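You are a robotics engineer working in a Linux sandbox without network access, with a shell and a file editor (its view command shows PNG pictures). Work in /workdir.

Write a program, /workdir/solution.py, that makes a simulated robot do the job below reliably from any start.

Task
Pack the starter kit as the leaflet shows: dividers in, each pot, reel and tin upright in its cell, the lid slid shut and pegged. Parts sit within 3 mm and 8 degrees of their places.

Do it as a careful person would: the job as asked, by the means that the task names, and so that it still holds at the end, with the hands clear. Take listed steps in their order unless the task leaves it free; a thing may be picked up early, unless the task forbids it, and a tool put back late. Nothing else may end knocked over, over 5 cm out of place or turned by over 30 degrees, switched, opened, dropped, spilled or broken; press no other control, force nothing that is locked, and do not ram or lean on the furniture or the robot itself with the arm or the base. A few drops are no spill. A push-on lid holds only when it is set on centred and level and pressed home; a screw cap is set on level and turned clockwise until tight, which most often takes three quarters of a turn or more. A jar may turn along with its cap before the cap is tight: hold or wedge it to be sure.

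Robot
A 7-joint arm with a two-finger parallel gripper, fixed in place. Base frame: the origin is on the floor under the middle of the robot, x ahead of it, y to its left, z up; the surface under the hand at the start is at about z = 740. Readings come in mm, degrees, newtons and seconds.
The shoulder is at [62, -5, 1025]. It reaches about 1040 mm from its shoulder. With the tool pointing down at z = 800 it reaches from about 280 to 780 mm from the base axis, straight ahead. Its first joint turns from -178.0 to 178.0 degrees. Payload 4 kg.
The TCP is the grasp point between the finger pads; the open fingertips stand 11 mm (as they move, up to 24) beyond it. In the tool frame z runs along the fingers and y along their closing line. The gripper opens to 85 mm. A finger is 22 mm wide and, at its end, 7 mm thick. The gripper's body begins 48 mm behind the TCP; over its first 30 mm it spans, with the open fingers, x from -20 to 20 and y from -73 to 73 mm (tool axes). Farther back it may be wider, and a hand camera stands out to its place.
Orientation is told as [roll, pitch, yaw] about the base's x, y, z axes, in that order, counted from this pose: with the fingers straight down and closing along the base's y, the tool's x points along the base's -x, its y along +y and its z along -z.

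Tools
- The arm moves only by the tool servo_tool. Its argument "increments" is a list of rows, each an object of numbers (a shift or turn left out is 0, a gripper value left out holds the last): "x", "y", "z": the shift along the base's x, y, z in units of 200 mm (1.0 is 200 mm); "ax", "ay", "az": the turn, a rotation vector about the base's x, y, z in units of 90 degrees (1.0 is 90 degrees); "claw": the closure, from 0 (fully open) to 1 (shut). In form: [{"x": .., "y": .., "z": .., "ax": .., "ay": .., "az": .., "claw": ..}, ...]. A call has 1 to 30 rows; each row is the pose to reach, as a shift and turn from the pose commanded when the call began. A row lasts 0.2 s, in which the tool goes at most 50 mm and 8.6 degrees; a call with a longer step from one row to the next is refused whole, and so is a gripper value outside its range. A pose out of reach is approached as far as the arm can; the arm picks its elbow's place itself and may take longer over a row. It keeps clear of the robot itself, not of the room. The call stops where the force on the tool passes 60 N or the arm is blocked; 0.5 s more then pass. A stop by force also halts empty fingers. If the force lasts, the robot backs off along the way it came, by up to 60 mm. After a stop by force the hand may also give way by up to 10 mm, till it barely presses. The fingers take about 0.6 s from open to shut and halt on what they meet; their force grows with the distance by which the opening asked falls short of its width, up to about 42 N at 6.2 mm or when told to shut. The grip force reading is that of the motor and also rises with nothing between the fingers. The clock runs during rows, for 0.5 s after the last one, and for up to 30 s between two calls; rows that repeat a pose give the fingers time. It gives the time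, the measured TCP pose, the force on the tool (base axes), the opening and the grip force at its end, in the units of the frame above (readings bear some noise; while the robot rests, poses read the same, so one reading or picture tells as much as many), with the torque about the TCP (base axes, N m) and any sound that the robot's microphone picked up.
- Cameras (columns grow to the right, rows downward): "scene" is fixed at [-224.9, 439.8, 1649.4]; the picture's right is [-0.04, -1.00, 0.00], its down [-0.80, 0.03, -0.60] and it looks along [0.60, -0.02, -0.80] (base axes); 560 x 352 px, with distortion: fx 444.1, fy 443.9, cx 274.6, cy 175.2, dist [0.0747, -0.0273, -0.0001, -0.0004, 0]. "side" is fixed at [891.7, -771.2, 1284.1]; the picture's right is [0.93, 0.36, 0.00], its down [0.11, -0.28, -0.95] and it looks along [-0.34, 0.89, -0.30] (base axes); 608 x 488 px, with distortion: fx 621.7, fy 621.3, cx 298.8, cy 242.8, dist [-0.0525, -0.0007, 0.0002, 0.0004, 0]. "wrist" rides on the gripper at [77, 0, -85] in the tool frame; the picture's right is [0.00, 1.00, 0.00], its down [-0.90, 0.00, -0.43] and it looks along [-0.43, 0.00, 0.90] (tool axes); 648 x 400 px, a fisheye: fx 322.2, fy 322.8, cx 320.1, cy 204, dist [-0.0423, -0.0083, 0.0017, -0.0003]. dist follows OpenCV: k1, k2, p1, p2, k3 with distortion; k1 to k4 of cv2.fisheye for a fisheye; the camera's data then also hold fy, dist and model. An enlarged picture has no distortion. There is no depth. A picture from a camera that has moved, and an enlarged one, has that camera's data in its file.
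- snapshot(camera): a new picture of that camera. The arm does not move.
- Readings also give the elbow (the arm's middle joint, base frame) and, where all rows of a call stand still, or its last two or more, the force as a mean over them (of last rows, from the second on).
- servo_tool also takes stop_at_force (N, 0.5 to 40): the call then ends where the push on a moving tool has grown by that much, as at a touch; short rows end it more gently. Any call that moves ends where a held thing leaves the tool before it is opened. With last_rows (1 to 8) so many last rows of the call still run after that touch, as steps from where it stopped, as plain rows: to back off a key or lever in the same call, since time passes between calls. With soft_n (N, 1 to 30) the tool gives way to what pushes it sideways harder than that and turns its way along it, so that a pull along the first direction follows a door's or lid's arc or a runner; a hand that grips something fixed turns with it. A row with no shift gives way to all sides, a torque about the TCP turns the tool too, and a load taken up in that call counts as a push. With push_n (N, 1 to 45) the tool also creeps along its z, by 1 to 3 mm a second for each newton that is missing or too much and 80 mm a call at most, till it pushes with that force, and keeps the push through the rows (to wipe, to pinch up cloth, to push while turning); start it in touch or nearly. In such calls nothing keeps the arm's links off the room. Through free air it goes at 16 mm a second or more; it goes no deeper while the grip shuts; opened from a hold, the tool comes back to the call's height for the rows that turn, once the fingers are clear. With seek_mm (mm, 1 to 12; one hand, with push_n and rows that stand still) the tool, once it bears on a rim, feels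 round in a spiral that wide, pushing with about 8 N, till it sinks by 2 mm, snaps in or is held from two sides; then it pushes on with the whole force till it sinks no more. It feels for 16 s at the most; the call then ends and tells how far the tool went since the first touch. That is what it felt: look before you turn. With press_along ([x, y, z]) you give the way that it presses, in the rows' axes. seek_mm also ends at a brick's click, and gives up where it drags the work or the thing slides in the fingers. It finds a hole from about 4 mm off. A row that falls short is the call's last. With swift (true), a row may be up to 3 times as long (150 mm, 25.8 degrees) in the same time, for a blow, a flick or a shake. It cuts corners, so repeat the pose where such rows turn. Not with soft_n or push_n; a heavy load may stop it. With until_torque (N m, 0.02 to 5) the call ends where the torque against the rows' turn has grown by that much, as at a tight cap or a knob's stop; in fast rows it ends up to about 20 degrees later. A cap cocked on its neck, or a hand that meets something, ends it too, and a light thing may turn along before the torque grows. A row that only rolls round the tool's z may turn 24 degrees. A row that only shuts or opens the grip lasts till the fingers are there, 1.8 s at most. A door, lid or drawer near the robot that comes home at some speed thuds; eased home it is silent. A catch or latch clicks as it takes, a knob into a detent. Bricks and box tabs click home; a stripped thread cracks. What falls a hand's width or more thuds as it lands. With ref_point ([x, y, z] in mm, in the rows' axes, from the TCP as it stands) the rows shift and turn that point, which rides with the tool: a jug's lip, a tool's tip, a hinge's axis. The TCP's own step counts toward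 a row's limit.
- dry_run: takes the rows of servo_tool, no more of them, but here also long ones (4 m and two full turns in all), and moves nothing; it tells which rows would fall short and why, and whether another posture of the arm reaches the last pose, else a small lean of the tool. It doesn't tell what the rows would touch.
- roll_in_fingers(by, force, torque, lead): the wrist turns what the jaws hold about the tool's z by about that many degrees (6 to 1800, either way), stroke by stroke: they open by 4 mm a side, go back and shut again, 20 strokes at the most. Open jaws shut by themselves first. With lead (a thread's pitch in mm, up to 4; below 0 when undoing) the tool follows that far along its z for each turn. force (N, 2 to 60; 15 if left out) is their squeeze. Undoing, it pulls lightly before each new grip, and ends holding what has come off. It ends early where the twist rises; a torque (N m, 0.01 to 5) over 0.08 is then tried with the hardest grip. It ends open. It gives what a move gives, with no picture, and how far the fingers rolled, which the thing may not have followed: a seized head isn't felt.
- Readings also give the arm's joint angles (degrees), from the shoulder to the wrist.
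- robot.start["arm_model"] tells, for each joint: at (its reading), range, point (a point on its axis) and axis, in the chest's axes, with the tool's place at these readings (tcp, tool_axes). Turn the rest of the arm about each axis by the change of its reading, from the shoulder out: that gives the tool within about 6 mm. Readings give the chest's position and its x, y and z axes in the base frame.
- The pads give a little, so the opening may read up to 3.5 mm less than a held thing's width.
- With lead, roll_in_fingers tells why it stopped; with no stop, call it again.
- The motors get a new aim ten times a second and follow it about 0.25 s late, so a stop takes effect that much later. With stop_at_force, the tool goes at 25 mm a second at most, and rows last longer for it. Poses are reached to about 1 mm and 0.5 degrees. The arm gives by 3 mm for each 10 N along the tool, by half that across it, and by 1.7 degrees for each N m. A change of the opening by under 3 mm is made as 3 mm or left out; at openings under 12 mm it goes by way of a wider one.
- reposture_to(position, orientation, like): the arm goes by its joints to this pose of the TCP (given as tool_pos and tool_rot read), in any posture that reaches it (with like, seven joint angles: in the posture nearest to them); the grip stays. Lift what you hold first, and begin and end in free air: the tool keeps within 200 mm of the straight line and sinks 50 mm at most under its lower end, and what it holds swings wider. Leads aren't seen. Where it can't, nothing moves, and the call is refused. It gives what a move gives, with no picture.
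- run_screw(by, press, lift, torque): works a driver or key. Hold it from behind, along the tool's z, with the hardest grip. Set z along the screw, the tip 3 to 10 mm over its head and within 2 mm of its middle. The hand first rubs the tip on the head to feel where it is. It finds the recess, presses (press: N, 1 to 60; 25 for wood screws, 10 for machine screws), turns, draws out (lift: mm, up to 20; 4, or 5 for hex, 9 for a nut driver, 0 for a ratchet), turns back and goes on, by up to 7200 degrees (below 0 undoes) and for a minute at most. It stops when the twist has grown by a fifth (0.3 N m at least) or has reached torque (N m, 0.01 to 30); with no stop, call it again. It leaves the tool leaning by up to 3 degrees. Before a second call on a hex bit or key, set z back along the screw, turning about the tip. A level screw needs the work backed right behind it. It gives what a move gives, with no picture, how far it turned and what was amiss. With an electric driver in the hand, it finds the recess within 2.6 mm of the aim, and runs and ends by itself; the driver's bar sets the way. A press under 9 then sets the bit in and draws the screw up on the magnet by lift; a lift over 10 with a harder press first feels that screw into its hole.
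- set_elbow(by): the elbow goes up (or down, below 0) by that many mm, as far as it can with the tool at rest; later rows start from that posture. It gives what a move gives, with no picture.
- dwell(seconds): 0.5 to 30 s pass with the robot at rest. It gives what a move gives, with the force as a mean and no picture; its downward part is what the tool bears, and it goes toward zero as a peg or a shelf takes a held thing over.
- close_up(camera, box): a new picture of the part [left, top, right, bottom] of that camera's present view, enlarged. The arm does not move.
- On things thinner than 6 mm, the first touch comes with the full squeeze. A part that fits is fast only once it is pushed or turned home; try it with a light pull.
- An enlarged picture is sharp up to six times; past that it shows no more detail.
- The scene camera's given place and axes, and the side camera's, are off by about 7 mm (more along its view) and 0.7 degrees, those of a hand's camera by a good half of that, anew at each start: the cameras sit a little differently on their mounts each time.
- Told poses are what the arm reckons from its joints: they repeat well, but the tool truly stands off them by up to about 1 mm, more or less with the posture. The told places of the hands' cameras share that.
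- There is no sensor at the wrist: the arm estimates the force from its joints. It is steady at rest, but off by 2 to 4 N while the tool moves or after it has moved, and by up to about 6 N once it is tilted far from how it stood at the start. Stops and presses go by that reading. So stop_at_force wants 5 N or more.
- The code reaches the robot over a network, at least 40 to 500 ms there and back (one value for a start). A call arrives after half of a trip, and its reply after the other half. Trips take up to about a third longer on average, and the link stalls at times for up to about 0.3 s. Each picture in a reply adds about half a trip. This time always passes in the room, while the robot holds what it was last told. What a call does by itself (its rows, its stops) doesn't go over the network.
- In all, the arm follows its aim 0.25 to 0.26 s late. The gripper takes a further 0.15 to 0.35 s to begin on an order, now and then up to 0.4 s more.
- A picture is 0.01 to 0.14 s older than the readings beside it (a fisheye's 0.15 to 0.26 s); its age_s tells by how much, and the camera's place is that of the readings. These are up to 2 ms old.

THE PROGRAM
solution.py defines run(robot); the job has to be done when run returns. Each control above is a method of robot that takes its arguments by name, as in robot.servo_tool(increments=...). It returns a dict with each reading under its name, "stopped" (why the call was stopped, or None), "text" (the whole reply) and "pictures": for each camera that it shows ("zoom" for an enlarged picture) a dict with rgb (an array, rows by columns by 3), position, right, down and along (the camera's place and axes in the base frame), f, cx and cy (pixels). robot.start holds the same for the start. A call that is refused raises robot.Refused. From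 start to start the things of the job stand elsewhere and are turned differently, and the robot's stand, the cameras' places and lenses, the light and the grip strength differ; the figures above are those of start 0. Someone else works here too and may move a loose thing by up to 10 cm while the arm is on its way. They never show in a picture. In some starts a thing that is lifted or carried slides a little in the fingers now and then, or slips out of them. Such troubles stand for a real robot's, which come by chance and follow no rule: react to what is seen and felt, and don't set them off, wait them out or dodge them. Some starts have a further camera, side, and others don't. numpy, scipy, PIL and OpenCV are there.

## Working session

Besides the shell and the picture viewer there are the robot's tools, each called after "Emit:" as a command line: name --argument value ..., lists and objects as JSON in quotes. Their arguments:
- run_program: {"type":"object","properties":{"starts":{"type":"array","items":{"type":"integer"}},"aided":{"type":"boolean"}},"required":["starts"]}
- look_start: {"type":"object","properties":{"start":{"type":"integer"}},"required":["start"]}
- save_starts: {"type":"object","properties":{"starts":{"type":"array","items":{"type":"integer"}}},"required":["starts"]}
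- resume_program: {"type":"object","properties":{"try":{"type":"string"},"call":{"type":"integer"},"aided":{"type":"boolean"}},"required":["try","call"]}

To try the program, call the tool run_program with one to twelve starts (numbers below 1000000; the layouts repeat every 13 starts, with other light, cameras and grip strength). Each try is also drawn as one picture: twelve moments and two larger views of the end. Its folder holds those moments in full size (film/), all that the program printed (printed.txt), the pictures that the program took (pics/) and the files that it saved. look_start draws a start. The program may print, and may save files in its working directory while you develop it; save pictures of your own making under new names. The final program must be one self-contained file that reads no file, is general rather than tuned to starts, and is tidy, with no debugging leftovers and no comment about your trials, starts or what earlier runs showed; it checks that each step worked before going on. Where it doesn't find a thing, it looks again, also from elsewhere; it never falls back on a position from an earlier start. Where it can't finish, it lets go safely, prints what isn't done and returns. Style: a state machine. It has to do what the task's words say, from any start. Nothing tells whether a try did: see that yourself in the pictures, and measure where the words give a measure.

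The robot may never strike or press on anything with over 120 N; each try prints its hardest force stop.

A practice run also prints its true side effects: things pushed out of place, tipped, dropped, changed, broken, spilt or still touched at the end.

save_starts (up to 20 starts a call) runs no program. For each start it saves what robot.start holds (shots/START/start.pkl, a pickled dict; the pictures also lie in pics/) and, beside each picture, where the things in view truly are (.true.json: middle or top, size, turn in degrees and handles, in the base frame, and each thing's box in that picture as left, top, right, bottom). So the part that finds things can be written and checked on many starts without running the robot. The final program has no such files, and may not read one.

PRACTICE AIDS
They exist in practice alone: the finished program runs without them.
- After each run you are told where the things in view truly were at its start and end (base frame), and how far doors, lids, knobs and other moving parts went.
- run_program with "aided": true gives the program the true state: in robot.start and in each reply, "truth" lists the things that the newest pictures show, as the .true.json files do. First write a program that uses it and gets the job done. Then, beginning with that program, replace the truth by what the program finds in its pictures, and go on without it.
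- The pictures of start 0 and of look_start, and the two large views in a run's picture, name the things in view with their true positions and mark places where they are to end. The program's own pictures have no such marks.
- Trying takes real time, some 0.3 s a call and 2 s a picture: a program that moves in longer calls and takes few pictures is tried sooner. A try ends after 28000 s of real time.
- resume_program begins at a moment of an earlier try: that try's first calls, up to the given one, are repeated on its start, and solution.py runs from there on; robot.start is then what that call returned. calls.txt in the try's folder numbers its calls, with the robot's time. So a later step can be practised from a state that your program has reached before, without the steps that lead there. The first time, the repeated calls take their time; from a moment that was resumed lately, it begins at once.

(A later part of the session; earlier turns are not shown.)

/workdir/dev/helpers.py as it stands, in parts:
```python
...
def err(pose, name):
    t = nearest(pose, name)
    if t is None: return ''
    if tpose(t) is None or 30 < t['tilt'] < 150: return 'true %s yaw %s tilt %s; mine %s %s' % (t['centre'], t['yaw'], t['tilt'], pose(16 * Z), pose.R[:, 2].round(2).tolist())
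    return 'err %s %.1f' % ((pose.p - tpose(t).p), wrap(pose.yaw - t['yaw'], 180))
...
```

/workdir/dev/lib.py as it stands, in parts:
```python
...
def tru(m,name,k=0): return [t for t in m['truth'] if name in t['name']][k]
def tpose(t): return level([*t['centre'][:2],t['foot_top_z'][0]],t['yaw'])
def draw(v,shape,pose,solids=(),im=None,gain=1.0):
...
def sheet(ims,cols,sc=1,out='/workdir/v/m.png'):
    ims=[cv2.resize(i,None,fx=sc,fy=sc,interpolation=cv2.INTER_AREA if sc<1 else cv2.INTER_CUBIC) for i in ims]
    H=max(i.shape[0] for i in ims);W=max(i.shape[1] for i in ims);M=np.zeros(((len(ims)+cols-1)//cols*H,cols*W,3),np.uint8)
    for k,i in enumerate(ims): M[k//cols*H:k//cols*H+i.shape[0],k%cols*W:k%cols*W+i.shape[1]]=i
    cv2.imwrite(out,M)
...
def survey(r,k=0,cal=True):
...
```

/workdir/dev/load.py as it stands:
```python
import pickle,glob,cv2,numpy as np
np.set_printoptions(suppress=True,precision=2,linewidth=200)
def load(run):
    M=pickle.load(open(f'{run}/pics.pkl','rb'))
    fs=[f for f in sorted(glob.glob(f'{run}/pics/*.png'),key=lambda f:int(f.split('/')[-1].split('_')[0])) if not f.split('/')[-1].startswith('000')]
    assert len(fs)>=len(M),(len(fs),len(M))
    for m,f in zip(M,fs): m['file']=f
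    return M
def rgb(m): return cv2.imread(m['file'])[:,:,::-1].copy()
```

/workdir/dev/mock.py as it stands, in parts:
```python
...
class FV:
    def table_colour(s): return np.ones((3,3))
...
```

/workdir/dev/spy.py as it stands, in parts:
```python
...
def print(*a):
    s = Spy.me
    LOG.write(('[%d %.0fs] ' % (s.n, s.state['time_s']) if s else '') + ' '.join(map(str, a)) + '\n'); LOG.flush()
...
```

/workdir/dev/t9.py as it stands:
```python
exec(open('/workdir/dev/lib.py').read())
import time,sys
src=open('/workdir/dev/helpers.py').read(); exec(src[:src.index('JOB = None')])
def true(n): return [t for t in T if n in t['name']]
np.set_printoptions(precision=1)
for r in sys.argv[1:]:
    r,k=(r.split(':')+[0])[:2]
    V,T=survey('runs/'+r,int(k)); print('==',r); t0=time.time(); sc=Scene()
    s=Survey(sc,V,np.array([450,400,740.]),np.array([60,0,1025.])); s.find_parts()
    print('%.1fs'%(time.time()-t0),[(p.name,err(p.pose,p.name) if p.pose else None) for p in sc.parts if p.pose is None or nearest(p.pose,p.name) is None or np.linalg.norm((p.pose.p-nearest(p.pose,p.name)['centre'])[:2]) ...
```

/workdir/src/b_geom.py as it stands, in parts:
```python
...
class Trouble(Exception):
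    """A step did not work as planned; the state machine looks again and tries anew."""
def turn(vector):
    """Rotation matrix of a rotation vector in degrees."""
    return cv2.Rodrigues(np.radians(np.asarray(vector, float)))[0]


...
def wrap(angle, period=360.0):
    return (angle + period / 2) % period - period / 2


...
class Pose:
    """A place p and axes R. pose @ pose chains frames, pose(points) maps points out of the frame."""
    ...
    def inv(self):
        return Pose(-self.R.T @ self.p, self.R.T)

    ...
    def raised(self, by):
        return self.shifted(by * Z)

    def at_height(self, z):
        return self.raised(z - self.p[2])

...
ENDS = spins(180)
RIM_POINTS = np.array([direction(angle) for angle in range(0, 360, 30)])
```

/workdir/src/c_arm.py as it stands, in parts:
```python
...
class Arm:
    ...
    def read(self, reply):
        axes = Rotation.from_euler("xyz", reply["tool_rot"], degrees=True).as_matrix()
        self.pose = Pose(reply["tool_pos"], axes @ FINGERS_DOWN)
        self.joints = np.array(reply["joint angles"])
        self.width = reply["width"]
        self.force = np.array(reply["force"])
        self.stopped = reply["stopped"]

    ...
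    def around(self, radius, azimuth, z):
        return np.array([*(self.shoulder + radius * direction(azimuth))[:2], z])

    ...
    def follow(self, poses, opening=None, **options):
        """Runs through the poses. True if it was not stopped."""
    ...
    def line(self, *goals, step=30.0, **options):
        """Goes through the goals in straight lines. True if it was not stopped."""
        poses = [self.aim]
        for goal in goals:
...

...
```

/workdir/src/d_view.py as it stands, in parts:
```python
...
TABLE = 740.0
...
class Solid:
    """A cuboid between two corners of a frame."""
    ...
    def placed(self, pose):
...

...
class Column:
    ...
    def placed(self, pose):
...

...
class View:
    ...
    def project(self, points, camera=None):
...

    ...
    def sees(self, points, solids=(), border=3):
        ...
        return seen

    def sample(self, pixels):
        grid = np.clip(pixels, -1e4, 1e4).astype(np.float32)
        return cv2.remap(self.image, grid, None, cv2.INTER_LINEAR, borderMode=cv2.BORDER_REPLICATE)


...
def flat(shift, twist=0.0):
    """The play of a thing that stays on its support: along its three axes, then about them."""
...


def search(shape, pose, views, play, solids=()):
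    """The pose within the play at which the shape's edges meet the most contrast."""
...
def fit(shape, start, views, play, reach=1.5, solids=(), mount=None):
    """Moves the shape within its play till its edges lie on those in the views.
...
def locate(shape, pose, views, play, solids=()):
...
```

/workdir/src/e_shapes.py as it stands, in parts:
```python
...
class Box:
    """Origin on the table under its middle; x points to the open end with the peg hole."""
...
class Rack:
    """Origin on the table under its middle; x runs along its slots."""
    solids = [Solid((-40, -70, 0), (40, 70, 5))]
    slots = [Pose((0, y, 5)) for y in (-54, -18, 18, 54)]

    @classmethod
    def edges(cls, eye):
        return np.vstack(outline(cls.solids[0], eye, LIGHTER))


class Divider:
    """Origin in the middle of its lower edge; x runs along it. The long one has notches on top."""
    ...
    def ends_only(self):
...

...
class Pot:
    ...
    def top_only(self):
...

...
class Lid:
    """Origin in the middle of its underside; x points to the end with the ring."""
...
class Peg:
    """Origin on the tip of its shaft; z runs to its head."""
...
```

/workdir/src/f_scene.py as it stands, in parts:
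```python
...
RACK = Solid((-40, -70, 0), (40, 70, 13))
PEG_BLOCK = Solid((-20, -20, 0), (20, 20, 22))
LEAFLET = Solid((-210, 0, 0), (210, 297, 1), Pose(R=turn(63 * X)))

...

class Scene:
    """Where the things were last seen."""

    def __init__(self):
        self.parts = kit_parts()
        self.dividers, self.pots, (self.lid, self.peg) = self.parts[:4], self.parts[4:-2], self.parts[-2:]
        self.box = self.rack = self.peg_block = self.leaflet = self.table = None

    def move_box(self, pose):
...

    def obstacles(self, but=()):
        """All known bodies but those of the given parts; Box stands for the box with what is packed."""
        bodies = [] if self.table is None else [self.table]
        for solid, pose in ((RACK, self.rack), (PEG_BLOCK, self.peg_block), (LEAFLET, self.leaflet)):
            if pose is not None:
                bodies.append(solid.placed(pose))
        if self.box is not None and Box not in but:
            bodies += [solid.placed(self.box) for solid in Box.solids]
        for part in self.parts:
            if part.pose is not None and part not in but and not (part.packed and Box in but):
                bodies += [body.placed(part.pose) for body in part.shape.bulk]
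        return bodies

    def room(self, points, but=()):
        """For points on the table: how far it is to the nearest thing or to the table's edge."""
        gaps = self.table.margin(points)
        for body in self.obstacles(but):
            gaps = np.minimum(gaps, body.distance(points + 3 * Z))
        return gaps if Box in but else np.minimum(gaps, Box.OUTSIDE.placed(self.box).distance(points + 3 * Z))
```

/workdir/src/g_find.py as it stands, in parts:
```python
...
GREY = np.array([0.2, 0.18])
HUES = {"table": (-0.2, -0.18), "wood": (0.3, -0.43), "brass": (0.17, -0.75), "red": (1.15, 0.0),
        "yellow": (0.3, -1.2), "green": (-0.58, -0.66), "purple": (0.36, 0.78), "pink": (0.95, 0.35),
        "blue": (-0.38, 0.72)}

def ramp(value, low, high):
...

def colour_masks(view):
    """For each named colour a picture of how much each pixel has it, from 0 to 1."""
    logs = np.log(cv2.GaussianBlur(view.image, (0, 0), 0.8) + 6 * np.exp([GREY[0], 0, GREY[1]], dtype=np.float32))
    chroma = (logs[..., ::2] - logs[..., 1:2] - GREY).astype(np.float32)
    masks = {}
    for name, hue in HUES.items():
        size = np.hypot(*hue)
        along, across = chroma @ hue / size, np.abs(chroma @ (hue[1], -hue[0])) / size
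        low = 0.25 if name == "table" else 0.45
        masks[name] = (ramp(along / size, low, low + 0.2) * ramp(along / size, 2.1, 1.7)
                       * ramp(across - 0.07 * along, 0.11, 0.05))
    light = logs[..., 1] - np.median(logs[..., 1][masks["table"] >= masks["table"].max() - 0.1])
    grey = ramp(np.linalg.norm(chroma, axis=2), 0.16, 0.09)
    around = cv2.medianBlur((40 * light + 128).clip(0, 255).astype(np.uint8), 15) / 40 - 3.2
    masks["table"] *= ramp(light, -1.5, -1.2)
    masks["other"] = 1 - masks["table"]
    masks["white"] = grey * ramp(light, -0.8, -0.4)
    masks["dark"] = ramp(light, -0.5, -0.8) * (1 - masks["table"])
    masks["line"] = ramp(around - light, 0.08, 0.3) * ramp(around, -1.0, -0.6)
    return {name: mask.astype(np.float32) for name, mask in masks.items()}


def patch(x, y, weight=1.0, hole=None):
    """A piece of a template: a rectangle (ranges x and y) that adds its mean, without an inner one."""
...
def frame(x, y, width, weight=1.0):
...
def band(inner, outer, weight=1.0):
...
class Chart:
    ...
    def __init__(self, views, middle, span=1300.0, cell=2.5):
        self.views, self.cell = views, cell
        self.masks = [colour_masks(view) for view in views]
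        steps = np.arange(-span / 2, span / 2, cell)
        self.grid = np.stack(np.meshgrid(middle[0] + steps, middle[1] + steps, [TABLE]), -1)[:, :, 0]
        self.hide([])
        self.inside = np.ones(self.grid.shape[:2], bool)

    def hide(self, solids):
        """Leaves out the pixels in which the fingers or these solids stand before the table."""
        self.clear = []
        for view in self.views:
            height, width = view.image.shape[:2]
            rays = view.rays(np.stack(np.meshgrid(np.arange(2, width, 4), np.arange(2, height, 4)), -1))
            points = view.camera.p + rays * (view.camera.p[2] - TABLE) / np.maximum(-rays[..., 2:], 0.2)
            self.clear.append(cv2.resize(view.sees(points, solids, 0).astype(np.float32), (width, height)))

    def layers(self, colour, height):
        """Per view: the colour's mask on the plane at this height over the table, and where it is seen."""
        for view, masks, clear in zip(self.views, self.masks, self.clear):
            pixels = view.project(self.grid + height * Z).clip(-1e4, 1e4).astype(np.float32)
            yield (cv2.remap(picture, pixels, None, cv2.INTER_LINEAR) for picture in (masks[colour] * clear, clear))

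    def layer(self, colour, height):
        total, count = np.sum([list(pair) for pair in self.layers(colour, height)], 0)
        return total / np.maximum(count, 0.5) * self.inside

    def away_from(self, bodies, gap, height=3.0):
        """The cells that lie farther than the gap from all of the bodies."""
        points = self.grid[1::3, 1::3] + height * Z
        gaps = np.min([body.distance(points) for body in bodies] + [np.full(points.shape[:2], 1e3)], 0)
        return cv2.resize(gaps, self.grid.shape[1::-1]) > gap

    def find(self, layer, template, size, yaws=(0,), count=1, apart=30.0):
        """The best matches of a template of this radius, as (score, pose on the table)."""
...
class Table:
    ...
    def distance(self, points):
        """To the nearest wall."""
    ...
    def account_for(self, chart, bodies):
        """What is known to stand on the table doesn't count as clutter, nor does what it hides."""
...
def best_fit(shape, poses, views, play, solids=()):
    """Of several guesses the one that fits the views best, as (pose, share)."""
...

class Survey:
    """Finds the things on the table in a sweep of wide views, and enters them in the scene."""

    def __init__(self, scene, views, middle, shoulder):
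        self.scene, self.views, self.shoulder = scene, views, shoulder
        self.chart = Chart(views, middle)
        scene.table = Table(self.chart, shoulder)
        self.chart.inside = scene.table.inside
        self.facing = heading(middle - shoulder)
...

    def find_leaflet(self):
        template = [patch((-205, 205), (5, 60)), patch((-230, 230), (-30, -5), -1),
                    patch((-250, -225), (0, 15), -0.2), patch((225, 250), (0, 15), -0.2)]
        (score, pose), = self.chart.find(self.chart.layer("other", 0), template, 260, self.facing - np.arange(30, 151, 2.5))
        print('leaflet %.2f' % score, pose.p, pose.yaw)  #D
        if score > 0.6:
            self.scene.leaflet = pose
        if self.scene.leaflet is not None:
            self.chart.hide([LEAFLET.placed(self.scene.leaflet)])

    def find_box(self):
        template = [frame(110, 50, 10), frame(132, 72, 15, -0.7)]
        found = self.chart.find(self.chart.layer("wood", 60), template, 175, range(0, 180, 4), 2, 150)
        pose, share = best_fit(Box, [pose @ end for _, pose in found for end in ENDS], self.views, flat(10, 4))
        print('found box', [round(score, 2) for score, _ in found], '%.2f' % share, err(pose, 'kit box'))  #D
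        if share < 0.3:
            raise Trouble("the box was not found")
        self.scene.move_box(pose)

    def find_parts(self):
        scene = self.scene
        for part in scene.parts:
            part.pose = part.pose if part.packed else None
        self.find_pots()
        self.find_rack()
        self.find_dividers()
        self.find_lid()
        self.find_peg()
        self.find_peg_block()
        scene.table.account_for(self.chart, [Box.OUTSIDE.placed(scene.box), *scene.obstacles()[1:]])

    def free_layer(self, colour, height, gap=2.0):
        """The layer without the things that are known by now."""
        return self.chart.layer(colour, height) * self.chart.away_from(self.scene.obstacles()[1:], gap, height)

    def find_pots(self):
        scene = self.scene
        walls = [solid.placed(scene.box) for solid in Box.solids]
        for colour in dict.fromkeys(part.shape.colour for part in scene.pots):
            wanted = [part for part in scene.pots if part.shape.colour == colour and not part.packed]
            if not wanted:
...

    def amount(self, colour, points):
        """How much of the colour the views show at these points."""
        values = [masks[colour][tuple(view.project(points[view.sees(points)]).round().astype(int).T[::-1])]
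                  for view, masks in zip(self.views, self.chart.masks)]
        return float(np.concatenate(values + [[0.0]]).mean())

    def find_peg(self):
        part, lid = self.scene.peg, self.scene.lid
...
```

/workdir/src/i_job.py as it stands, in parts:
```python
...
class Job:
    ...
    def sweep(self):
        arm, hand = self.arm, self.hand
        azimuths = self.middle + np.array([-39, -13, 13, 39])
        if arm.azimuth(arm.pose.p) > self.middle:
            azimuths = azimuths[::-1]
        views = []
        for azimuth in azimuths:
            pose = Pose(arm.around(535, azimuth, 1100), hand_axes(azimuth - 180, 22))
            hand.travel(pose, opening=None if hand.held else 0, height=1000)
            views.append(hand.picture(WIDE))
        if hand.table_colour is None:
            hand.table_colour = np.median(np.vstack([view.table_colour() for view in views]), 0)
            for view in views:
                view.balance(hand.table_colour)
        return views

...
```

View /workdir/v/m.png

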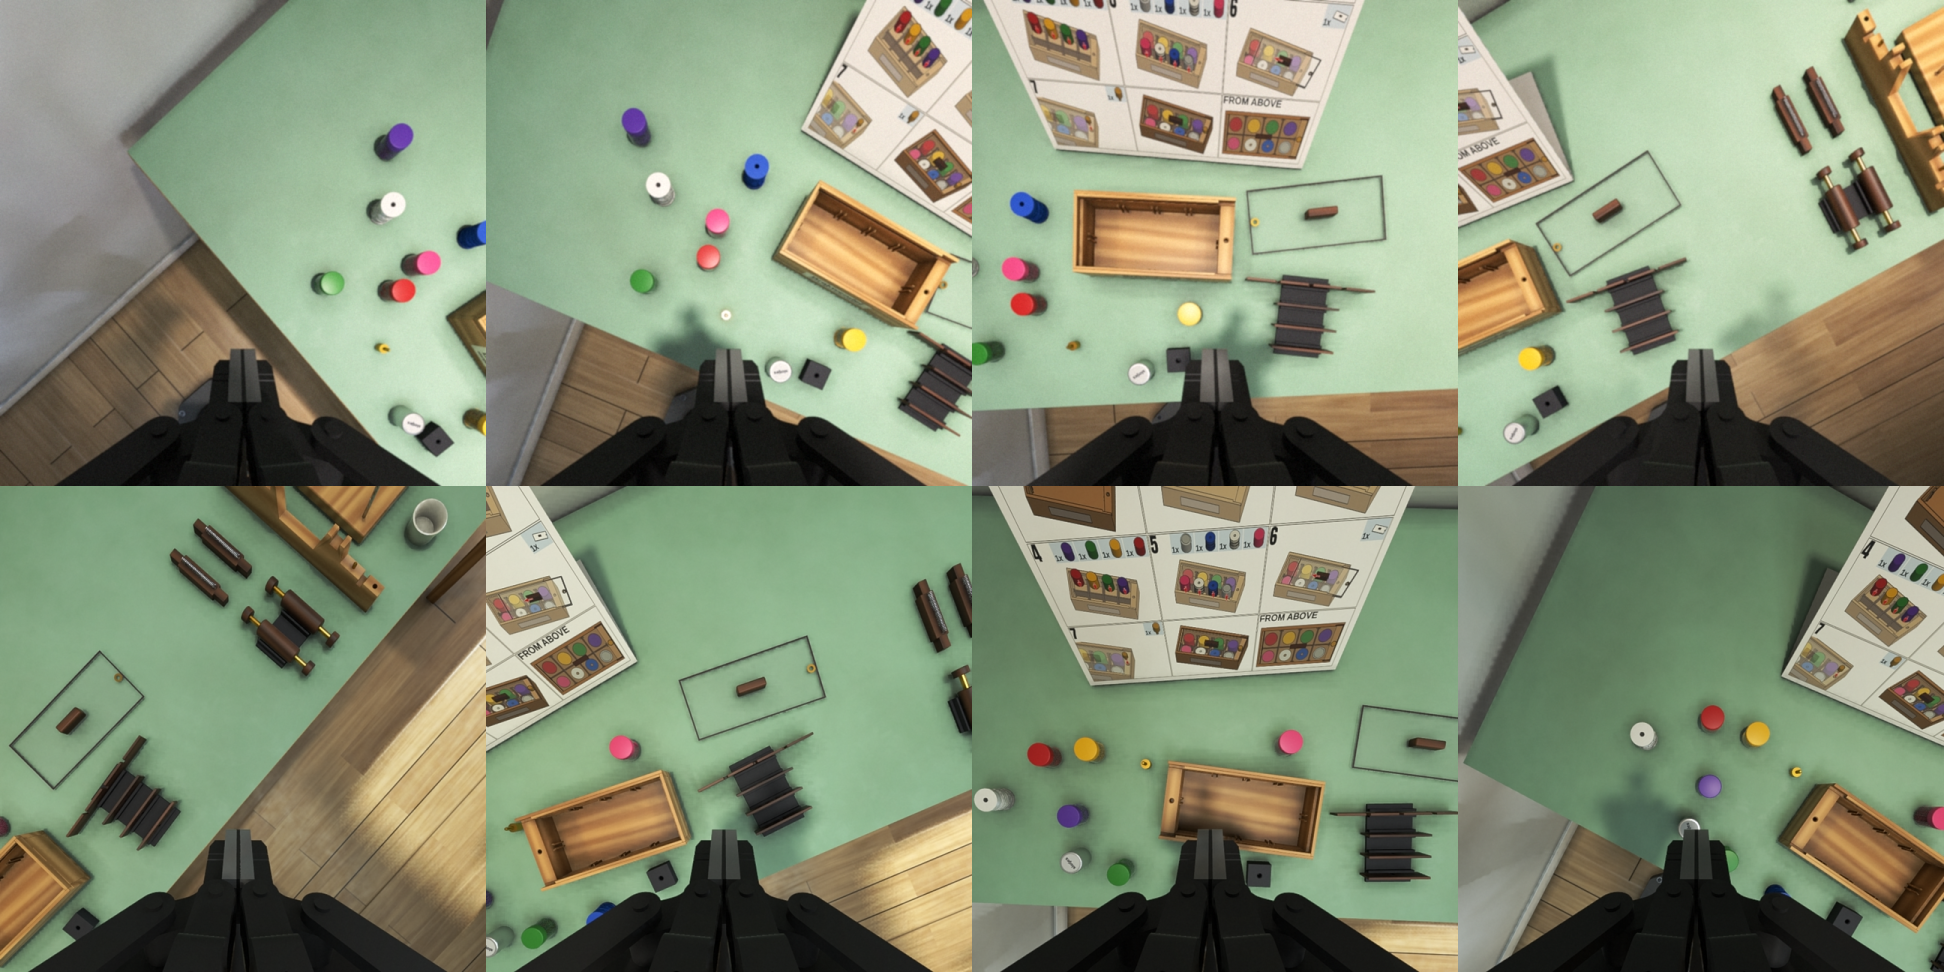

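```bash
cd /workdir && python - <<'E'
s=open('src/g_find.py').read()
a=s.index('    def hide(self, solids):'); b=s.index('    def layers(')
s=s[:a]+'''    def hide(self, bodies):
        """Leaves out the pixels that show the fingers or these bodies."""
        for view, clear in zip(self.views, self.clear):
            clear *= 1 - view.cover(bodies, 3)

'''+s[b:]
s=s.replace('''        self.hide([])
''','''        self.clear = [1 - view.cover(view.fingers, 3) for view in views]
''').replace('Leaves out the pixels that show the fingers or these bodies.','From now on leaves out the pixels that show these bodies.')
a=s.index('    def find_leaflet(self):')
s=s[:a]+'''    def find_leaflet(self):
        template = [patch((-205, 205), (5, 60)), patch((-230, 230), (-30, -5), -1),
                    patch((-250, -225), (0, 15), -0.2), patch((225, 250), (0, 15), -0.2)]
        (score, pose), = self.chart.find(self.chart.layer("other", 0), template, 260,
                                         self.facing - np.arange(30, 151, 2.5))
        print('leaflet %.2f' % score, pose.p, pose.yaw)  #D
        if score > 0.6:
            self.scene.leaflet = pose
        if self.scene.leaflet is not None:
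            self.chart.hide([body.placed(self.scene.leaflet) for body in LEAFLET])

    def find_box(self):
        template = [frame(110, 50, 10), frame(132, 72, 15, -0.7)]
        found = self.chart.find(self.chart.layer("wood", 60), template, 175, range(0, 180, 4), 2, 150)
        guesses = [pose @ end for _, pose in found for end in ENDS]
        if self.scene.box is not None:
            guesses = [pose for pose in guesses if abs(wrap(pose.yaw - self.scene.box.yaw)) < 90] + [self.scene.box]
        pose, share = best_fit(Box, guesses, self.views, flat(10, 4))
        print('found box', [round(score, 2) for score, _ in found], '%.2f' % share, err(pose, 'kit box'))  #D
        if share < 0.3:
            raise Trouble("the box was not found")
        self.scene.move_box(pose)

    def find_parts(self):
        """Each thing that is found is hidden from the searches that follow."""
        scene, chart = self.scene, self.chart
        chart.hide(bodies_of(part for part in scene.pots if part.packed))
        self.find_pots()
        chart.hide([Box.OUTSIDE.placed(scene.box)])
        self.find_rack()
        self.find_lid()
        self.find_peg_block()
        self.find_peg()
        scene.table.account_for(chart, [Box.OUTSIDE.placed(scene.box), *scene.things()])

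    def find_pots(self):
        scene = self.scene
        for colour in ("purple", "green", "yellow", "red", "blue", "pink", "white"):
            wanted = [part for part in scene.pots if part.shape.colour == colour and not part.packed]
            found = self.chart.find(self.chart.layer(colour, 41), [band(0, 17), band(24, 30, -0.8)], 32, count=len(wanted))
            print('found', colour, [round(score, 2) for score, _ in found])  #D
            found = [pose for score, pose in found if score > 0.15]
            if len(found) > 1:
                print('hole', [round(hole_depth(self.views, pose.p + 40 * Z), 2) for pose in found])  #D
                found.sort(key=lambda pose: hole_depth(self.views, pose.p + 40 * Z))
            for part, pose in itertools.zip_longest(wanted, found):
                part.pose = pose and pose.raised(scene.ground(pose.p) - TABLE)
            self.chart.hide(bodies_of(wanted))

    def find_rack(self):
        found = self.chart.find(self.chart.layer("dark", 8), [patch((-38, 38), (-68, 68)), frame(46, 76, 10, -0.8)],
                                105, range(0, 180, 4), 2, 120)
        pose, share = best_fit(Rack, [pose for _, pose in found], self.views, flat(6, 4))
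        print('found rack', [round(score, 2) for score, _ in found], '%.2f' % share, err(pose, 'divider rack'))  #D
        if share > 0.3:
            self.scene.rack = pose
            self.chart.hide([Rack.FILLED.placed(pose)])

    def find_lid(self):
        part, chart = self.scene.lid, self.chart
        if part.packed:
            return
        template = [frame(112, 50.5, 5), patch((-22, 22), (-5, 5), 0.25), frame(100, 38, 8, -0.6), frame(122, 60, 8, -0.6)]
        found = chart.find(np.maximum(chart.layer("line", 4), chart.layer("dark", 12) * 0.5),
                           template, 150, range(0, 180, 3), 3, 60)
        fits = [locate(part.shape, pose @ end, self.views, flat(7, 3)) for _, pose in found for end in ENDS]
        scores = [share + 0.5 * chart.amount("brass", pose(Lid.RING + 5.5 * RIM_POINTS)) for pose, share in fits]
        pose, share = fits[np.argmax(scores)]
        print('found lid', [round(score, 2) for score, _ in found], np.round(scores, 2).tolist(), '%.2f' % share, err(pose, 'lid'), wrap(pose.yaw - true('sliding')[0]['yaw']))  #D
        part.pose = pose if share > 0.35 else None
        chart.hide(bodies_of([part]))

    def find_peg_block(self):
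        template = [patch((-18, 18), (-18, 18)), frame(27, 27, 8, -1.2)]
        (score, pose), = self.chart.find(self.chart.layer("dark", 20), template, 52, range(0, 90, 6))
        print('found block %.2f' % score, err(pose, 'peg block'))  #D
        if score > 0.5:
            self.scene.peg_block = pose
            self.chart.hide([PEG_BLOCK.placed(pose)])

    def find_peg(self):
        part, chart = self.scene.peg, self.chart
        if part.packed:
            return
        lone = chart.find(chart.layer("other", 9), [band(0, 6), band(17, 28, -1.5)], 30, count=6)
        found = sorted(((score + chart.amount("brass", pose(9 * Z + 5 * RIM_POINTS)), pose) for score, pose in lone),
                       key=lambda entry: -entry[0])
        print('found peg', np.round([score for score, _ in found], 2).tolist(), found[0][1].p - true('locking')[0]['centre'])  #D
        part.pose = found[0][1] @ Pose(Peg.height * Z, turn(180 * X)) if found[0][0] > 0.6 else None
'''
s=s.replace('''    def away_from(''','''    def amount(self, colour, points):
        """How much of the colour the views show at these points."""
        values = [masks[colour][tuple(view.project(points[view.sees(points)]).round().astype(int).T[::-1])]
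                  for view, masks in zip(self.views, self.masks)]
        return float(np.concatenate(values + [[0.0]]).mean())

    def away_from(''')
s=s.replace('''class Survey:''','''def hole_depth(views, top):
    """How much darker the middle of a pot's top is than its rim: a reel has a hole there, the tin print."""
    depths = [0.0]
    for view in views:
        points = top + np.array([[shift + radius * RIM_POINTS for radius in (1.8, 14)]
                                 for shift in np.vstack([0 * Z, 1.5 * RIM_POINTS, 3 * RIM_POINTS])])
        if view.sees(points.reshape(-1, 3)).all():
            light = view.sample(view.project(points.reshape(len(points), -1, 3)))[..., 1].reshape(points.shape[:3])
            depths.append(1 - light[:, 0].max(1).min() / np.median(light[:, 1]))
    return max(depths)


class Survey:''')
open('src/g_find.py','w').write(s)

s=open('src/d_view.py').read()
s=s.replace('''    def sample(self, pixels):''','''    def cover(self, bodies, margin=0):
        """A picture that is 1 where these bodies show, and margin pixels round them."""
        mask = np.zeros(self.image.shape[:2], np.float32)
        for body in bodies:
            corners = self.project(body.points()).clip(-5000, 5000).round().astype(np.int32)
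            cv2.fillConvexPoly(mask, cv2.convexHull(corners), 1)
        return cv2.dilate(mask, np.ones((2 * margin + 1,) * 2))

    def sample(self, pixels):''')
open('src/d_view.py','w').write(s)

s=open('src/e_shapes.py').read()
s=s.replace('''    slots = [Pose((0, y, 5))''','''    FILLED = Solid((-54, -70, 0), (54, 70, 33))
    slots = [Pose((0, y, 5))''')
open('src/e_shapes.py','w').write(s)

s=open('src/f_scene.py').read()
s=s.replace('''LEAFLET = Solid((-210, 0, 0), (210, 297, 1), Pose(R=turn(63 * X)))''','''LEAFLET = [Solid((-213, -2, -3), (213, 297, 2), Pose(R=turn(63 * X))), Solid((-213, 0, 0), (213, 200, 5))]''')
a=s.index('    def obstacles(self'); b=s.index('    def room(')
s=s[:a]+'''    def things(self, but=()):
        """The bodies of all known things but the given parts; Box stands for the box with what is packed."""
        fixtures = [([RACK], self.rack), ([PEG_BLOCK], self.peg_block), (LEAFLET, self.leaflet),
                    (Box.solids, None if Box in but else self.box)]
        return ([body.placed(pose) for bodies, pose in fixtures if pose is not None for body in bodies]
                + bodies_of(part for part in self.parts if part not in but and not (part.packed and Box in but)))

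    def obstacles(self, but=()):
        return self.things(but) + ([] if self.table is None else [self.table])

    def walls(self):
        return [solid.placed(self.box) for solid in Box.solids]

    def in_box(self, point):
        return bool((np.abs(self.box.inv()(point)[:2]) < Box.OUTSIDE.high[:2]).all())

    def ground(self, point):
        return TABLE + Box.FLOOR * self.in_box(point)

'''+s[b:]
s=s.replace('''class Scene:''','''def bodies_of(parts):
    return [body.placed(part.pose) for part in parts if part.pose is not None for body in part.shape.bulk]


class Scene:''')
open('src/f_scene.py','w').write(s)
E
python dev/t9.py $(cd runs; ls -d 015* 016*) 2>&1 | cut -c1-200 | grep -v -E "leaflet|found (box|rack|lid)" | sed -e "s/('long divider', None), ('short divider', None), ('short divider', None), ('short divider', None)//" | tr '\n' ' ' | sed 's/== /\n/g; s/found //g'
```

```text
015_start12 purple [0.95] green [0.88] yellow [0.94] red [0.92] blue [0.98] pink [0.99] white [0.89, 0.66] hole [np.float32(0.7), np.float32(0.2)] block 0.86 err [1.5 2.  0. ] -87.0 peg [1.95, 1.32, 1.0, 0.9, 0.84, 0.77] [  4.  -1. -16.] 7.0s [, ('purple pot', 'err [3.5 0.  0. ] -74.0'), ('red pot', 'err [ 3.5 -0.5  0. ] 54.0'), ('clasp ti 
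015_start41 purple [0.9] green [0.96] yellow [0.77] red [0.99] blue [0.97] pink [0.98] white [0.95, 0.94] hole [np.float32(0.78), np.float32(0.27)] block 0.92 err [1.5 0.  0. ] -87.0 peg [1.44, 1.39, 1.09, 1.01, 0.93, 0.86] [  2.  -3. -16.] 8.2s [, ('green pot', 'err [-2.  -4.5  0. ] 10.0'), ('peg', 'err [ 2. -3.  0.] -44.0')] 
016_start39 purple [0.77] green [0.94] yellow [0.6] red [0.92] blue [0.94] pink [0.89] white [0.98, 0.9] hole [np.float32(0.33), np.float32(0.82)] block 0.90 err [ 2.5 -2.5  0. ] -87.0 peg [1.88, 1.4, 1.06, 1.01, 0.96, 0.95] [  2.   -3.5 -16. ] 7.1s [, ('green pot', 'err [ 0. -6.  0.] -54.0'), ('clasp tin', 'err [ 1.  -4.5  0. ] -7.0'), ('white r 
016_start40 purple [0.97] green [0.92] yellow [0.97] red [0.99] blue [0.92] pink [0.97] white [0.99, 0.83] hole [np.float32(0.32), np.float32(0.67)] block 0.90 err [-1.  -1.5  0. ] -87.0 peg [1.77, 0.99, 0.89, 0.87, 0.87, 0.87] [  1.5  -5.  -16. ] 7.3s [, ('purple pot', 'err [ 1.5 -4.   0. ] -73.0'), ('white reel', 'err [-1. -4.  0.] 42.0'), ('pink  
016_start42 purple [0.97] green [0.97] yellow [0.68] red [0.01] blue [0.98] pink [0.96] white [0.92, 0.72] hole [np.float32(0.63), 0.0] block 0.67 err [ 349. -460.  -32.] 78.0 peg [1.88, 0.96, 0.93, 0.92, 0.9, 0.9] [  1.5   0.  -16. ] 6.8s [, ('red pot', None), ('clasp tin', 'err [163.  697.5   0. ] -48.0')] 
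016_start43 purple [0.98] green [0.86] yellow [0.12] red [0.82] blue [0.73] pink [0.84] white [0.98, 0.9] hole [np.float32(0.25), np.float32(0.67)] block 0.94 err [-2.5 -1.   0. ] -87.0 peg [1.55, 1.41, 1.0, 0.88, 0.87, 0.87] [ -1.5  -1.5 -16. ] 6.6s [, ('purple pot', 'err [-4.5 -5.   0. ] -80.0'), ('yellow pot', None), ('white reel', 'err [-3.5 - 
016_start44 purple [0.99] green [0.89] yellow [0.93] red [0.93] blue [0.97] pink [0.89] white [0.98, 0.91] hole [np.float32(0.31), np.float32(0.81)] block 0.93 err [0. 1. 0.] -87.0 peg [1.81, 1.38, 0.9, 0.87, 0.87, 0.77] [ -0.5  -2.  -16. ] 6.4s [, ('green pot', 'err [ 3.  -0.5  0. ] 28.0'), ('blue reel', 'err [ 0.5 -3.   0. ] 27.0')] 
016_start45 purple [0.93] green [0.99] yellow [0.99] red [0.97] blue [0.07] pink [0.97] white [1.0, 0.89] hole [np.float32(0.21), np.float32(0.7)] block 0.78 err [7.5 0.  0. ] -63.0 peg [1.91, 0.93, 0.88, 0.87, 0.85, 0.83] [ -2.   2. -16.] 6.5s [, ('purple pot', 'err [ 0.5 -3.   0. ] -87.0'), ('red pot', 'err [-0.5 -4.5  0. ] -56.0'), ('blue 
016_start46 purple [0.99] green [0.93] yellow [0.99] red [0.0] blue [0.99] pink [0.99] white [0.92, 0.48] hole [np.float32(0.84), np.float32(0.07)] block 0.61 err [-122.5  146.     0. ] 63.0 peg [1.85, 0.96, 0.96, 0.93, 0.9, 0.89] [  0.5   0.  -16. ] 6.5s [, ('red pot', None), ('clasp tin', 'err [-369.5  314.5    0. ] -65.0')] 
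016_start47 purple [0.98] green [0.94] yellow [0.94] red [0.97] blue [0.98] pink [0.95] white [0.99, 0.91] hole [np.float32(0.33), np.float32(0.4)] block 0.89 err [ 1.5 -1.5  0. ] -87.0 peg [1.89, 1.08, 1.08, 0.94, 0.78, 0.76] [ -1.    0.5 -16. ] 7.4s [, ('green pot', 'err [-2.  -5.5  0. ] 41.0'), ('white reel', 'err [ 4.5 -1.   0. ] -35.0')] 
016_start48 purple [0.87] green [0.95] yellow [1.0] red [0.83] blue [0.97] pink [0.98] white [0.98, 0.89] hole [np.float32(0.27), np.float32(0.23)] block 0.97 err [-1.  -2.5  0. ] -87.0 peg [1.39, 0.96, 0.91, 0.88, 0.86, 0.86] [ -1.   -1.5 -16. ] 7.1s [, ('purple pot', 'err [-1.5 -3.   0. ] 5.0'), ('green pot', 'err [ 1. -5.  0.] 19.0'), ('clasp ti 
016_start49 purple [0.98] green [0.93] yellow [1.0] red [0.01] blue [0.98] pink [0.65] white [0.99, 0.65] hole [np.float32(0.27), 0.0] block 0.97 err [-1.   0.5  0. ] -87.0 peg [1.74, 0.83, 0.74, 0.7, 0.69, 0.68] [ -2.5  -3.5 -16. ] 6.7s [, ('purple pot', 'err [-0.5 -3.   0. ] -45.0'), ('green pot', 'err [-0.5 -3.5  0. ] -32.0'), ('ye 
016_start50 purple [0.97] green [0.7] yellow [0.3] red [0.2] blue [0.82] pink [0.85] white [0.98, 0.96] hole [np.float32(0.25), np.float32(0.56)] block 0.92 err [2.5 1.  0. ] 81.0 peg [1.23, 1.08, 1.02, 0.9, 0.78, 0.78] [ -5.    2.5 -16. ] 7.0s [, ('yellow pot', 'err [11.5 -5.5  0. ] 54.0'), ('red pot', 'err [5.5 4.  0. ] -62.0'), ('white re 
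```

```bash
cd /workdir && cat > dev/t10.py <<'E'
exec(open('/workdir/dev/lib.py').read())
import sys
im=np.full((900,900,3),255,np.uint8); C=dict(red=(0,0,220),yellow=(0,200,230),green=(0,150,0),purple=(150,0,120),pink=(200,120,255),blue=(255,60,0),white=(120,120,120),clasp=(0,0,0),locking=(0,100,160))
def xy(c): return int(350+c[0]*300),int(400-c[1]*300)
cv2.line(im,xy((-2,0)),xy((2,0)),(200,200,200));cv2.line(im,xy((0,-2)),xy((0,2)),(200,200,200))
for n,h in HUES.items(): cv2.line(im,xy((0,0)),xy(h),(150,150,150)); cv2.putText(im,n,xy(h),0,.5,(0,0,0))
for r in sorted(glob.glob('runs/01[56]*')):
    V,T=survey(r)
    for t in T:
        k=t['name'].split()[0]
        if k in C:
            p=np.array([*t['centre'][:2],t['foot_top_z'][1] if k!='locking' else 752])+(11 if k!='locking' else 5)*RIM_POINTS
            for v in V:
                if v.sees(p).all():
                    c=np.median(v.sample(v.project(p)[None])[0],0); l=np.log(c+6*np.exp([GREY[0],0,GREY[1]])); ch=l[::2]-l[1]-GREY
                    raw=np.median(v.raw[tuple(v.project(p).round().astype(int).T[::-1])],0)
                    cv2.circle(im,xy(ch),4,C[k],1 if raw.max()>248 else -1)
cv2.imwrite('v/m.png',im)
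E
python dev/t10.py
```

```text
(no output)
```

View /workdir/v/m.png

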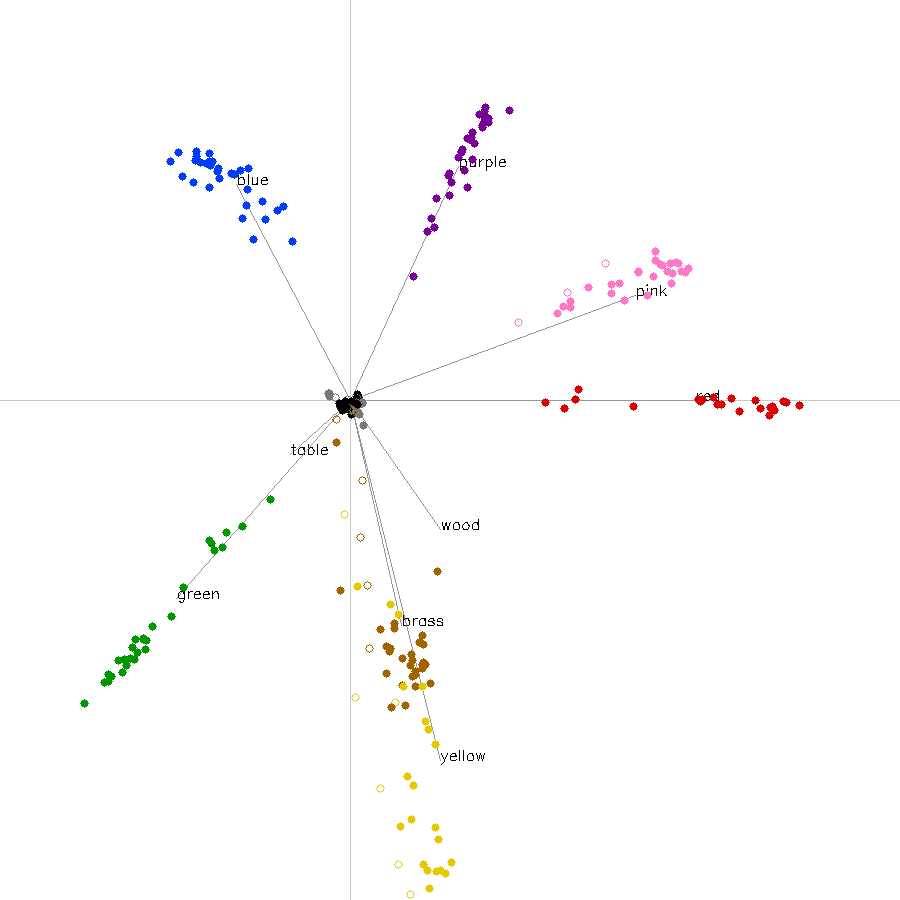

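```bash
cd /workdir && python - <<'E'
s=open('src/g_find.py').read()
s=s.replace('''HUES = {"table": (-0.2, -0.18), "wood": (0.3, -0.43), "brass": (0.17, -0.75), "red": (1.15, 0.0),
        "yellow": (0.3, -1.2), "green": (-0.58, -0.66), "purple": (0.36, 0.78), "pink": (0.95, 0.35),
        "blue": (-0.38, 0.72)}''','''HUES = {"table": (-0.2, -0.18), "wood": (0.3, -0.43), "brass": (0.14, -0.7), "red": (1.0, 0.0),
        "yellow": (0.13, -1.0), "green": (-0.58, -0.66), "purple": (0.3, 0.65), "pink": (0.8, 0.34),
        "blue": (-0.33, 0.62)}''')
s=s.replace("ramp(across - 0.07 * along, 0.11, 0.05))","ramp(across - 0.07 * along, 0.12, 0.06))")
s=s.replace('''        total, count = np.sum([list(pair) for pair in self.layers(colour, height)], 0)
        return total / np.maximum(count, 0.5) * self.inside
''','''        """The views' mean, with a share of the best one, since glare may bleach a colour in the others."""
        masks, seen = np.array([list(pair) for pair in self.layers(colour, height)]).swapaxes(0, 1)
        return (0.7 * masks.sum(0) / np.maximum(seen.sum(0), 0.5) + 0.3 * masks.max(0)) * self.inside
''')
s=s.replace('''            found = [pose for score, pose in found if score > 0.15]
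            if len(found) > 1:
                print('hole', [round(hole_depth(self.views, pose.p + 40 * Z), 2) for pose in found])  #D
                found.sort(key=lambda pose: hole_depth(self.views, pose.p + 40 * Z))
            for part, pose in itertools.zip_longest(wanted, found):
                part.pose = pose and pose.raised(scene.ground(pose.p) - TABLE)
''','''            found = [pose.at_height(scene.ground(pose.p)) for score, pose in found if score > 0.15]
            found = [locate(wanted[0].shape.top_only(), pose, self.views, flat(7))[0] for pose in found]
            if len(found) > 1:
                print('hole', np.round([hole_depth(self.views, pose.p + 40 * Z) for pose in found], 2).tolist())  #D
                found.sort(key=lambda pose: hole_depth(self.views, pose.p + 40 * Z))
            for part, pose in itertools.zip_longest(wanted, found):
                part.pose = pose
''')
s=s.replace("found[0][1].p - true('locking')[0]['centre'])  #D","found[0][1].p - true('locking')[0]['centre'], found[1][1].p)  #D")
open('src/g_find.py','w').write(s)
s=open('dev/t9.py').read().replace("for p in sc.parts if","for p in sc.parts[4:] if").replace(">3])",">4])")
open('dev/t9.py','w').write(s)
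s=open('src/i_job.py').read()
s=s.replace("np.array([-39, -13, 13, 39])","np.array([-46, -23, 0, 23, 46])").replace("arm.around(535, azimuth, 1100)","arm.around(465, azimuth, 1100)")
open('src/i_job.py','w').write(s)
E
python dev/t9.py $(cd runs; ls -d 015* 016*) 2>&1 | cut -c1-200 | grep -v -E "leaflet|found (box|rack|lid|block)" | tr '\n' ' ' | sed 's/== /\n/g; s/found //g'
```

```text
015_start12 purple [0.94] green [0.87] yellow [0.88] red [0.94] blue [0.99] pink [0.98] white [0.85, 0.66] hole [0.7200000286102295, 0.10000000149011612] peg [1.93, 1.31, 0.98, 0.89, 0.83, 0.77] [  4.  -1. -16.] [1070. -240.  740.] 6.8s [('clasp tin', 'err [-160.7  106.8    0. ] 54.0'), ('lid', 'err [ 3.8 -1.7  0. ] -0.5'), ('peg', 'err [ 4. -1.  0.] 39.0')] 
015_start41 purple [0.9] green [0.96] yellow [0.8] red [0.98] blue [0.98] pink [0.99] white [0.96, 0.94] hole [0.30000001192092896, 0.7900000214576721] peg [1.5, 1.4, 1.1, 1.01, 0.92, 0.86] [  2.  -3. -16.] [1092.5 -100.   740. ] 6.1s [] 
016_start39 purple [0.87] green [0.93] yellow [0.84] red [0.96] blue [0.97] pink [0.97] white [0.98, 0.88] hole [0.33000001311302185, 0.8100000023841858] peg [1.9, 1.41, 1.0, 0.96, 0.95, 0.95] [  2.   -3.5 -16. ] [1080.   -47.5  740. ] 6.0s [('peg', 'err [ 2.  -3.5  0. ] -69.0')] 
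016_start40 purple [0.96] green [0.93] yellow [0.96] red [0.99] blue [0.96] pink [0.95] white [0.99, 0.8] hole [0.27000001072883606, 0.6600000262260437] peg [1.8, 1.01, 0.88, 0.87, 0.87, 0.87] [  4.   -2.5 -16. ] [1092.5 -122.5  740. ] 5.6s [('peg', 'err [ 4.  -2.5  0. ] 64.0')] 
016_start42 purple [0.99] green [0.96] yellow [0.93] red [0.04] blue [0.98] pink [0.96] white [0.88, 0.72] hole [0.67, 0.0] peg [1.87, 0.96, 0.92, 0.91, 0.9, 0.9] [  1.5   0.  -16. ] [ 462.5 1010.   740. ] 6.1s [('red pot', None), ('clasp tin', 'err [166.6 689.7   0. ] -48.0')] 
016_start43 purple [0.98] green [0.86] yellow [0.72] red [0.9] blue [0.88] pink [0.94] white [0.99, 0.87] hole [0.25, 0.6200000047683716] peg [1.58, 1.41, 1.02, 0.88, 0.88, 0.88] [ -1.5  -1.5 -16. ] [1082.5   40.   740. ] 6.6s [] 
016_start44 purple [0.99] green [0.92] yellow [0.95] red [0.98] blue [0.97] pink [0.95] white [0.98, 0.88] hole [0.25, 0.800000011920929] peg [1.82, 1.41, 0.91, 0.87, 0.87, 0.76] [ -0.5  -2.  -16. ] [1090. -170.  740.] 6.8s [] 
016_start45 purple [0.98] green [0.99] yellow [0.99] red [0.98] blue [0.1] pink [0.96] white [1.0, 0.87] hole [0.2199999988079071, 0.7400000095367432] peg [1.94, 0.95, 0.88, 0.88, 0.85, 0.83] [ -2.   2. -16.] [ 870. -225.  740.] 6.9s [('blue reel', None)] 
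016_start46 purple [1.0] green [0.94] yellow [0.95] red [0.02] blue [0.99] pink [0.98] white [0.9, 0.48] hole [0.8100000023841858, 0.1599999964237213] peg [1.86, 0.97, 0.96, 0.93, 0.9, 0.89] [  0.5   0.  -16. ] [422.5 175.  740. ] 6.4s [('red pot', None), ('clasp tin', 'err [-374.3  320.2    0. ] -65.0')] 
016_start47 purple [0.97] green [0.93] yellow [0.95] red [0.98] blue [0.98] pink [0.97] white [1.0, 0.89] hole [0.2800000011920929, 0.7400000095367432] peg [1.85, 1.08, 0.98, 0.94, 0.8, 0.77] [ -1.    0.5 -16. ] [ 990. -160.  740.] 6.5s [] 
016_start48 purple [0.97] green [0.96] yellow [0.99] red [0.94] blue [0.98] pink [0.99] white [0.98, 0.87] hole [0.25999999046325684, 0.6800000071525574] peg [1.5, 0.96, 0.92, 0.87, 0.86, 0.86] [ -1.   -1.5 -16. ] [317.5 320.  740. ] 6.8s [] 
016_start49 purple [0.99] green [0.94] yellow [0.92] red [0.04] blue [0.98] pink [0.65] white [0.99, 0.65] hole [0.3, 0.0] peg [1.86, 0.86, 0.74, 0.74, 0.72, 0.71] [ -2.5  -3.5 -16. ] [1087.5 -240.   740. ] 6.4s [('red pot', None), ('clasp tin', 'err [258.6 101.3   0. ] -62.0'), ('white reel', 'err [249.5 245.    0. ] 79.0'), ('peg', 'err [-2.5 -3.5  0. ] -33.0')] 
016_start50 purple [0.99] green [0.73] yellow [0.76] red [0.26] blue [0.93] pink [0.93] white [0.98, 0.95] hole [0.23000000417232513, 0.6100000143051147] peg [1.49, 1.31, 1.1, 1.06, 0.9, 0.78] [ 690.  -762.5  -16. ] [325.  522.5 740. ] 6.2s [('peg', 'err [ 690.  -762.5    0. ] 41.0')] 
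```

```bash
cd /workdir && python - <<'E'
s=open('src/g_find.py').read()
s=s.replace('''            found = self.chart.find(self.chart.layer(colour, 41), [band''','''            layer = self.chart.layer(colour, 41) * (scene.table.distance(self.chart.grid) > 60)
            found = self.chart.find(layer, [band''')
s=s.replace('''        found = sorted(((score + chart.amount("brass", pose(9 * Z + 5 * RIM_POINTS)), pose) for score, pose in lone),
                       key=lambda entry: -entry[0])''','''        found = sorted(((score + chart.amount("brass", pose(9 * Z + 5 * RIM_POINTS))
                         - np.linalg.norm(pose.p - self.scene.box.p) / 800, pose) for score, pose in lone),
                       key=lambda entry: -entry[0])''').replace("if found[0][0] > 0.6 else None","if found[0][0] > 0.3 else None")
open('src/g_find.py','w').write(s)
E
cat > dev/t11.py <<'E'
exec(open('/workdir/dev/lib.py').read())
import sys,re
def views(r):
    M=load(r); col=np.median(np.vstack([view(m).table_colour() for m in M if m['tag']=='survey']),0)
    g=re.search(r'calib \[([^\]]*)\]',open(r+'/log.txt').read()); mount=np.array(g.group(1).split(),float)
    return {m['tag']:view(m,col,mount) for m in M}
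ims=[]
for r in sorted(glob.glob('runs/01[56]*')):
    V=views(r)
    if 'short div' not in V: continue
    v=V['short div']; sh=sorted([t for t in v.m['truth'] if 'short' in t['name']],key=lambda t:t['centre'][1]); lo=tpose(tru(v.m,'long'))
    rack=Pose((lo.p+tpose(sh[0]).p)/2,lo.R).at_height(TABLE)
    rp,rs=locate(Rack,rack,[v],flat(7,3))
    L,S=Divider(211,(-54,0,54)),Divider(103)
    out=[]
    for D in (L,S):
        f=[locate(D,rp@s,[v],np.array([12,1.5,0,0,0,1.5])) for s in Rack.slots]
        out+=[np.array([x[1] for x in f]),np.array([fit(D.ends_only(),x[0],[v],flat(0),.5)[1] for x in f])]
    pg=V['locking']; P=Pose(np.array(tru(pg.m,'locking')['centre'])+16*Z,turn(180*X))
    print(r[-2:],'%.2f'%rs,*out,'peg %.2f'%locate(Peg(),P,[pg],flat(8))[1],[round(float(hole_depth([V[k]],tpose(tru(V[k].m,k)).p+40*Z)),2) for k in('tin','white')])
    ims.append(v.raw[100:500,100:550,::-1]); ims.append(pg.raw[200:600,100:550,::-1])
sheet(ims[:8],4,.9)
E
python dev/t11.py
```

```text
12 0.75 [0.26 0.27 0.26 0.65] [0.   0.   0.   0.36] [0.61 0.56 0.56 0.54] [0.47 0.3  0.31 0.33] peg 0.90 [0.06, 0.58]
41 0.78 [0.56 0.28 0.25 0.59] [0.   0.   0.   0.38] [0.95 0.55 0.66 0.56] [0.83 0.3  0.64 0.34] peg 0.98 [0.0, 0.71]
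39 0.82 [0.54 0.27 0.27 0.73] [0.  0.  0.  0.5] [0.86 0.58 0.72 0.58] [0.6  0.36 0.76 0.38] peg 0.90 [0.2, 0.71]
40 0.79 [0.27 0.27 0.26 0.64] [0.   0.   0.   0.36] [0.56 0.56 0.55 0.53] [0.3  0.3  0.32 0.29] peg 0.93 [0.4, 0.64]
42 0.83 [0.49 0.3  0.25 0.69] [0.   0.14 0.02 0.3 ] [0.89 0.56 0.55 0.57] [0.67 0.3  0.29 0.33] peg 0.74 [0.16, 0.0]
43 0.62 [0.59 0.28 0.27 0.7 ] [0.   0.   0.   0.25] [0.92 0.58 0.56 0.55] [0.64 0.34 0.29 0.37] peg 0.94 [0.14, 0.48]
44 0.78 [0.29 0.27 0.25 0.74] [0.  0.  0.  0.5] [0.61 0.58 0.6  0.54] [0.4  0.37 0.49 0.32] peg 0.93 [0.0, 0.64]
45 0.76 [0.26 0.28 0.24 0.74] [0.   0.   0.   0.49] [0.56 0.6  0.6  0.57] [0.3  0.45 0.46 0.38] peg 0.87 [0.34, 0.91]
47 0.77 [0.25 0.26 0.24 0.69] [0.   0.   0.   0.37] [0.56 0.57 0.56 0.56] [0.31 0.33 0.32 0.36] peg 0.97 [0.0, 0.68]
48 0.67 [0.27 0.25 0.27 0.69] [0.   0.   0.   0.26] [0.56 0.56 0.56 0.56] [0.3  0.3  0.3  0.34] peg 1.00 [0.13, 0.71]
49 0.59 [0.26 0.27 0.26 0.68] [0.   0.   0.   0.39] [0.56 0.56 0.56 0.56] [0.31 0.31 0.35 0.37] peg 0.84 [0.16, 0.7]
50 0.67 [0.27 0.27 0.28 0.71] [0.  0.  0.  0.3] [0.56 0.56 0.58 0.56] [0.3  0.3  0.31 0.32] peg 0.99 [0.19, 0.72]
```

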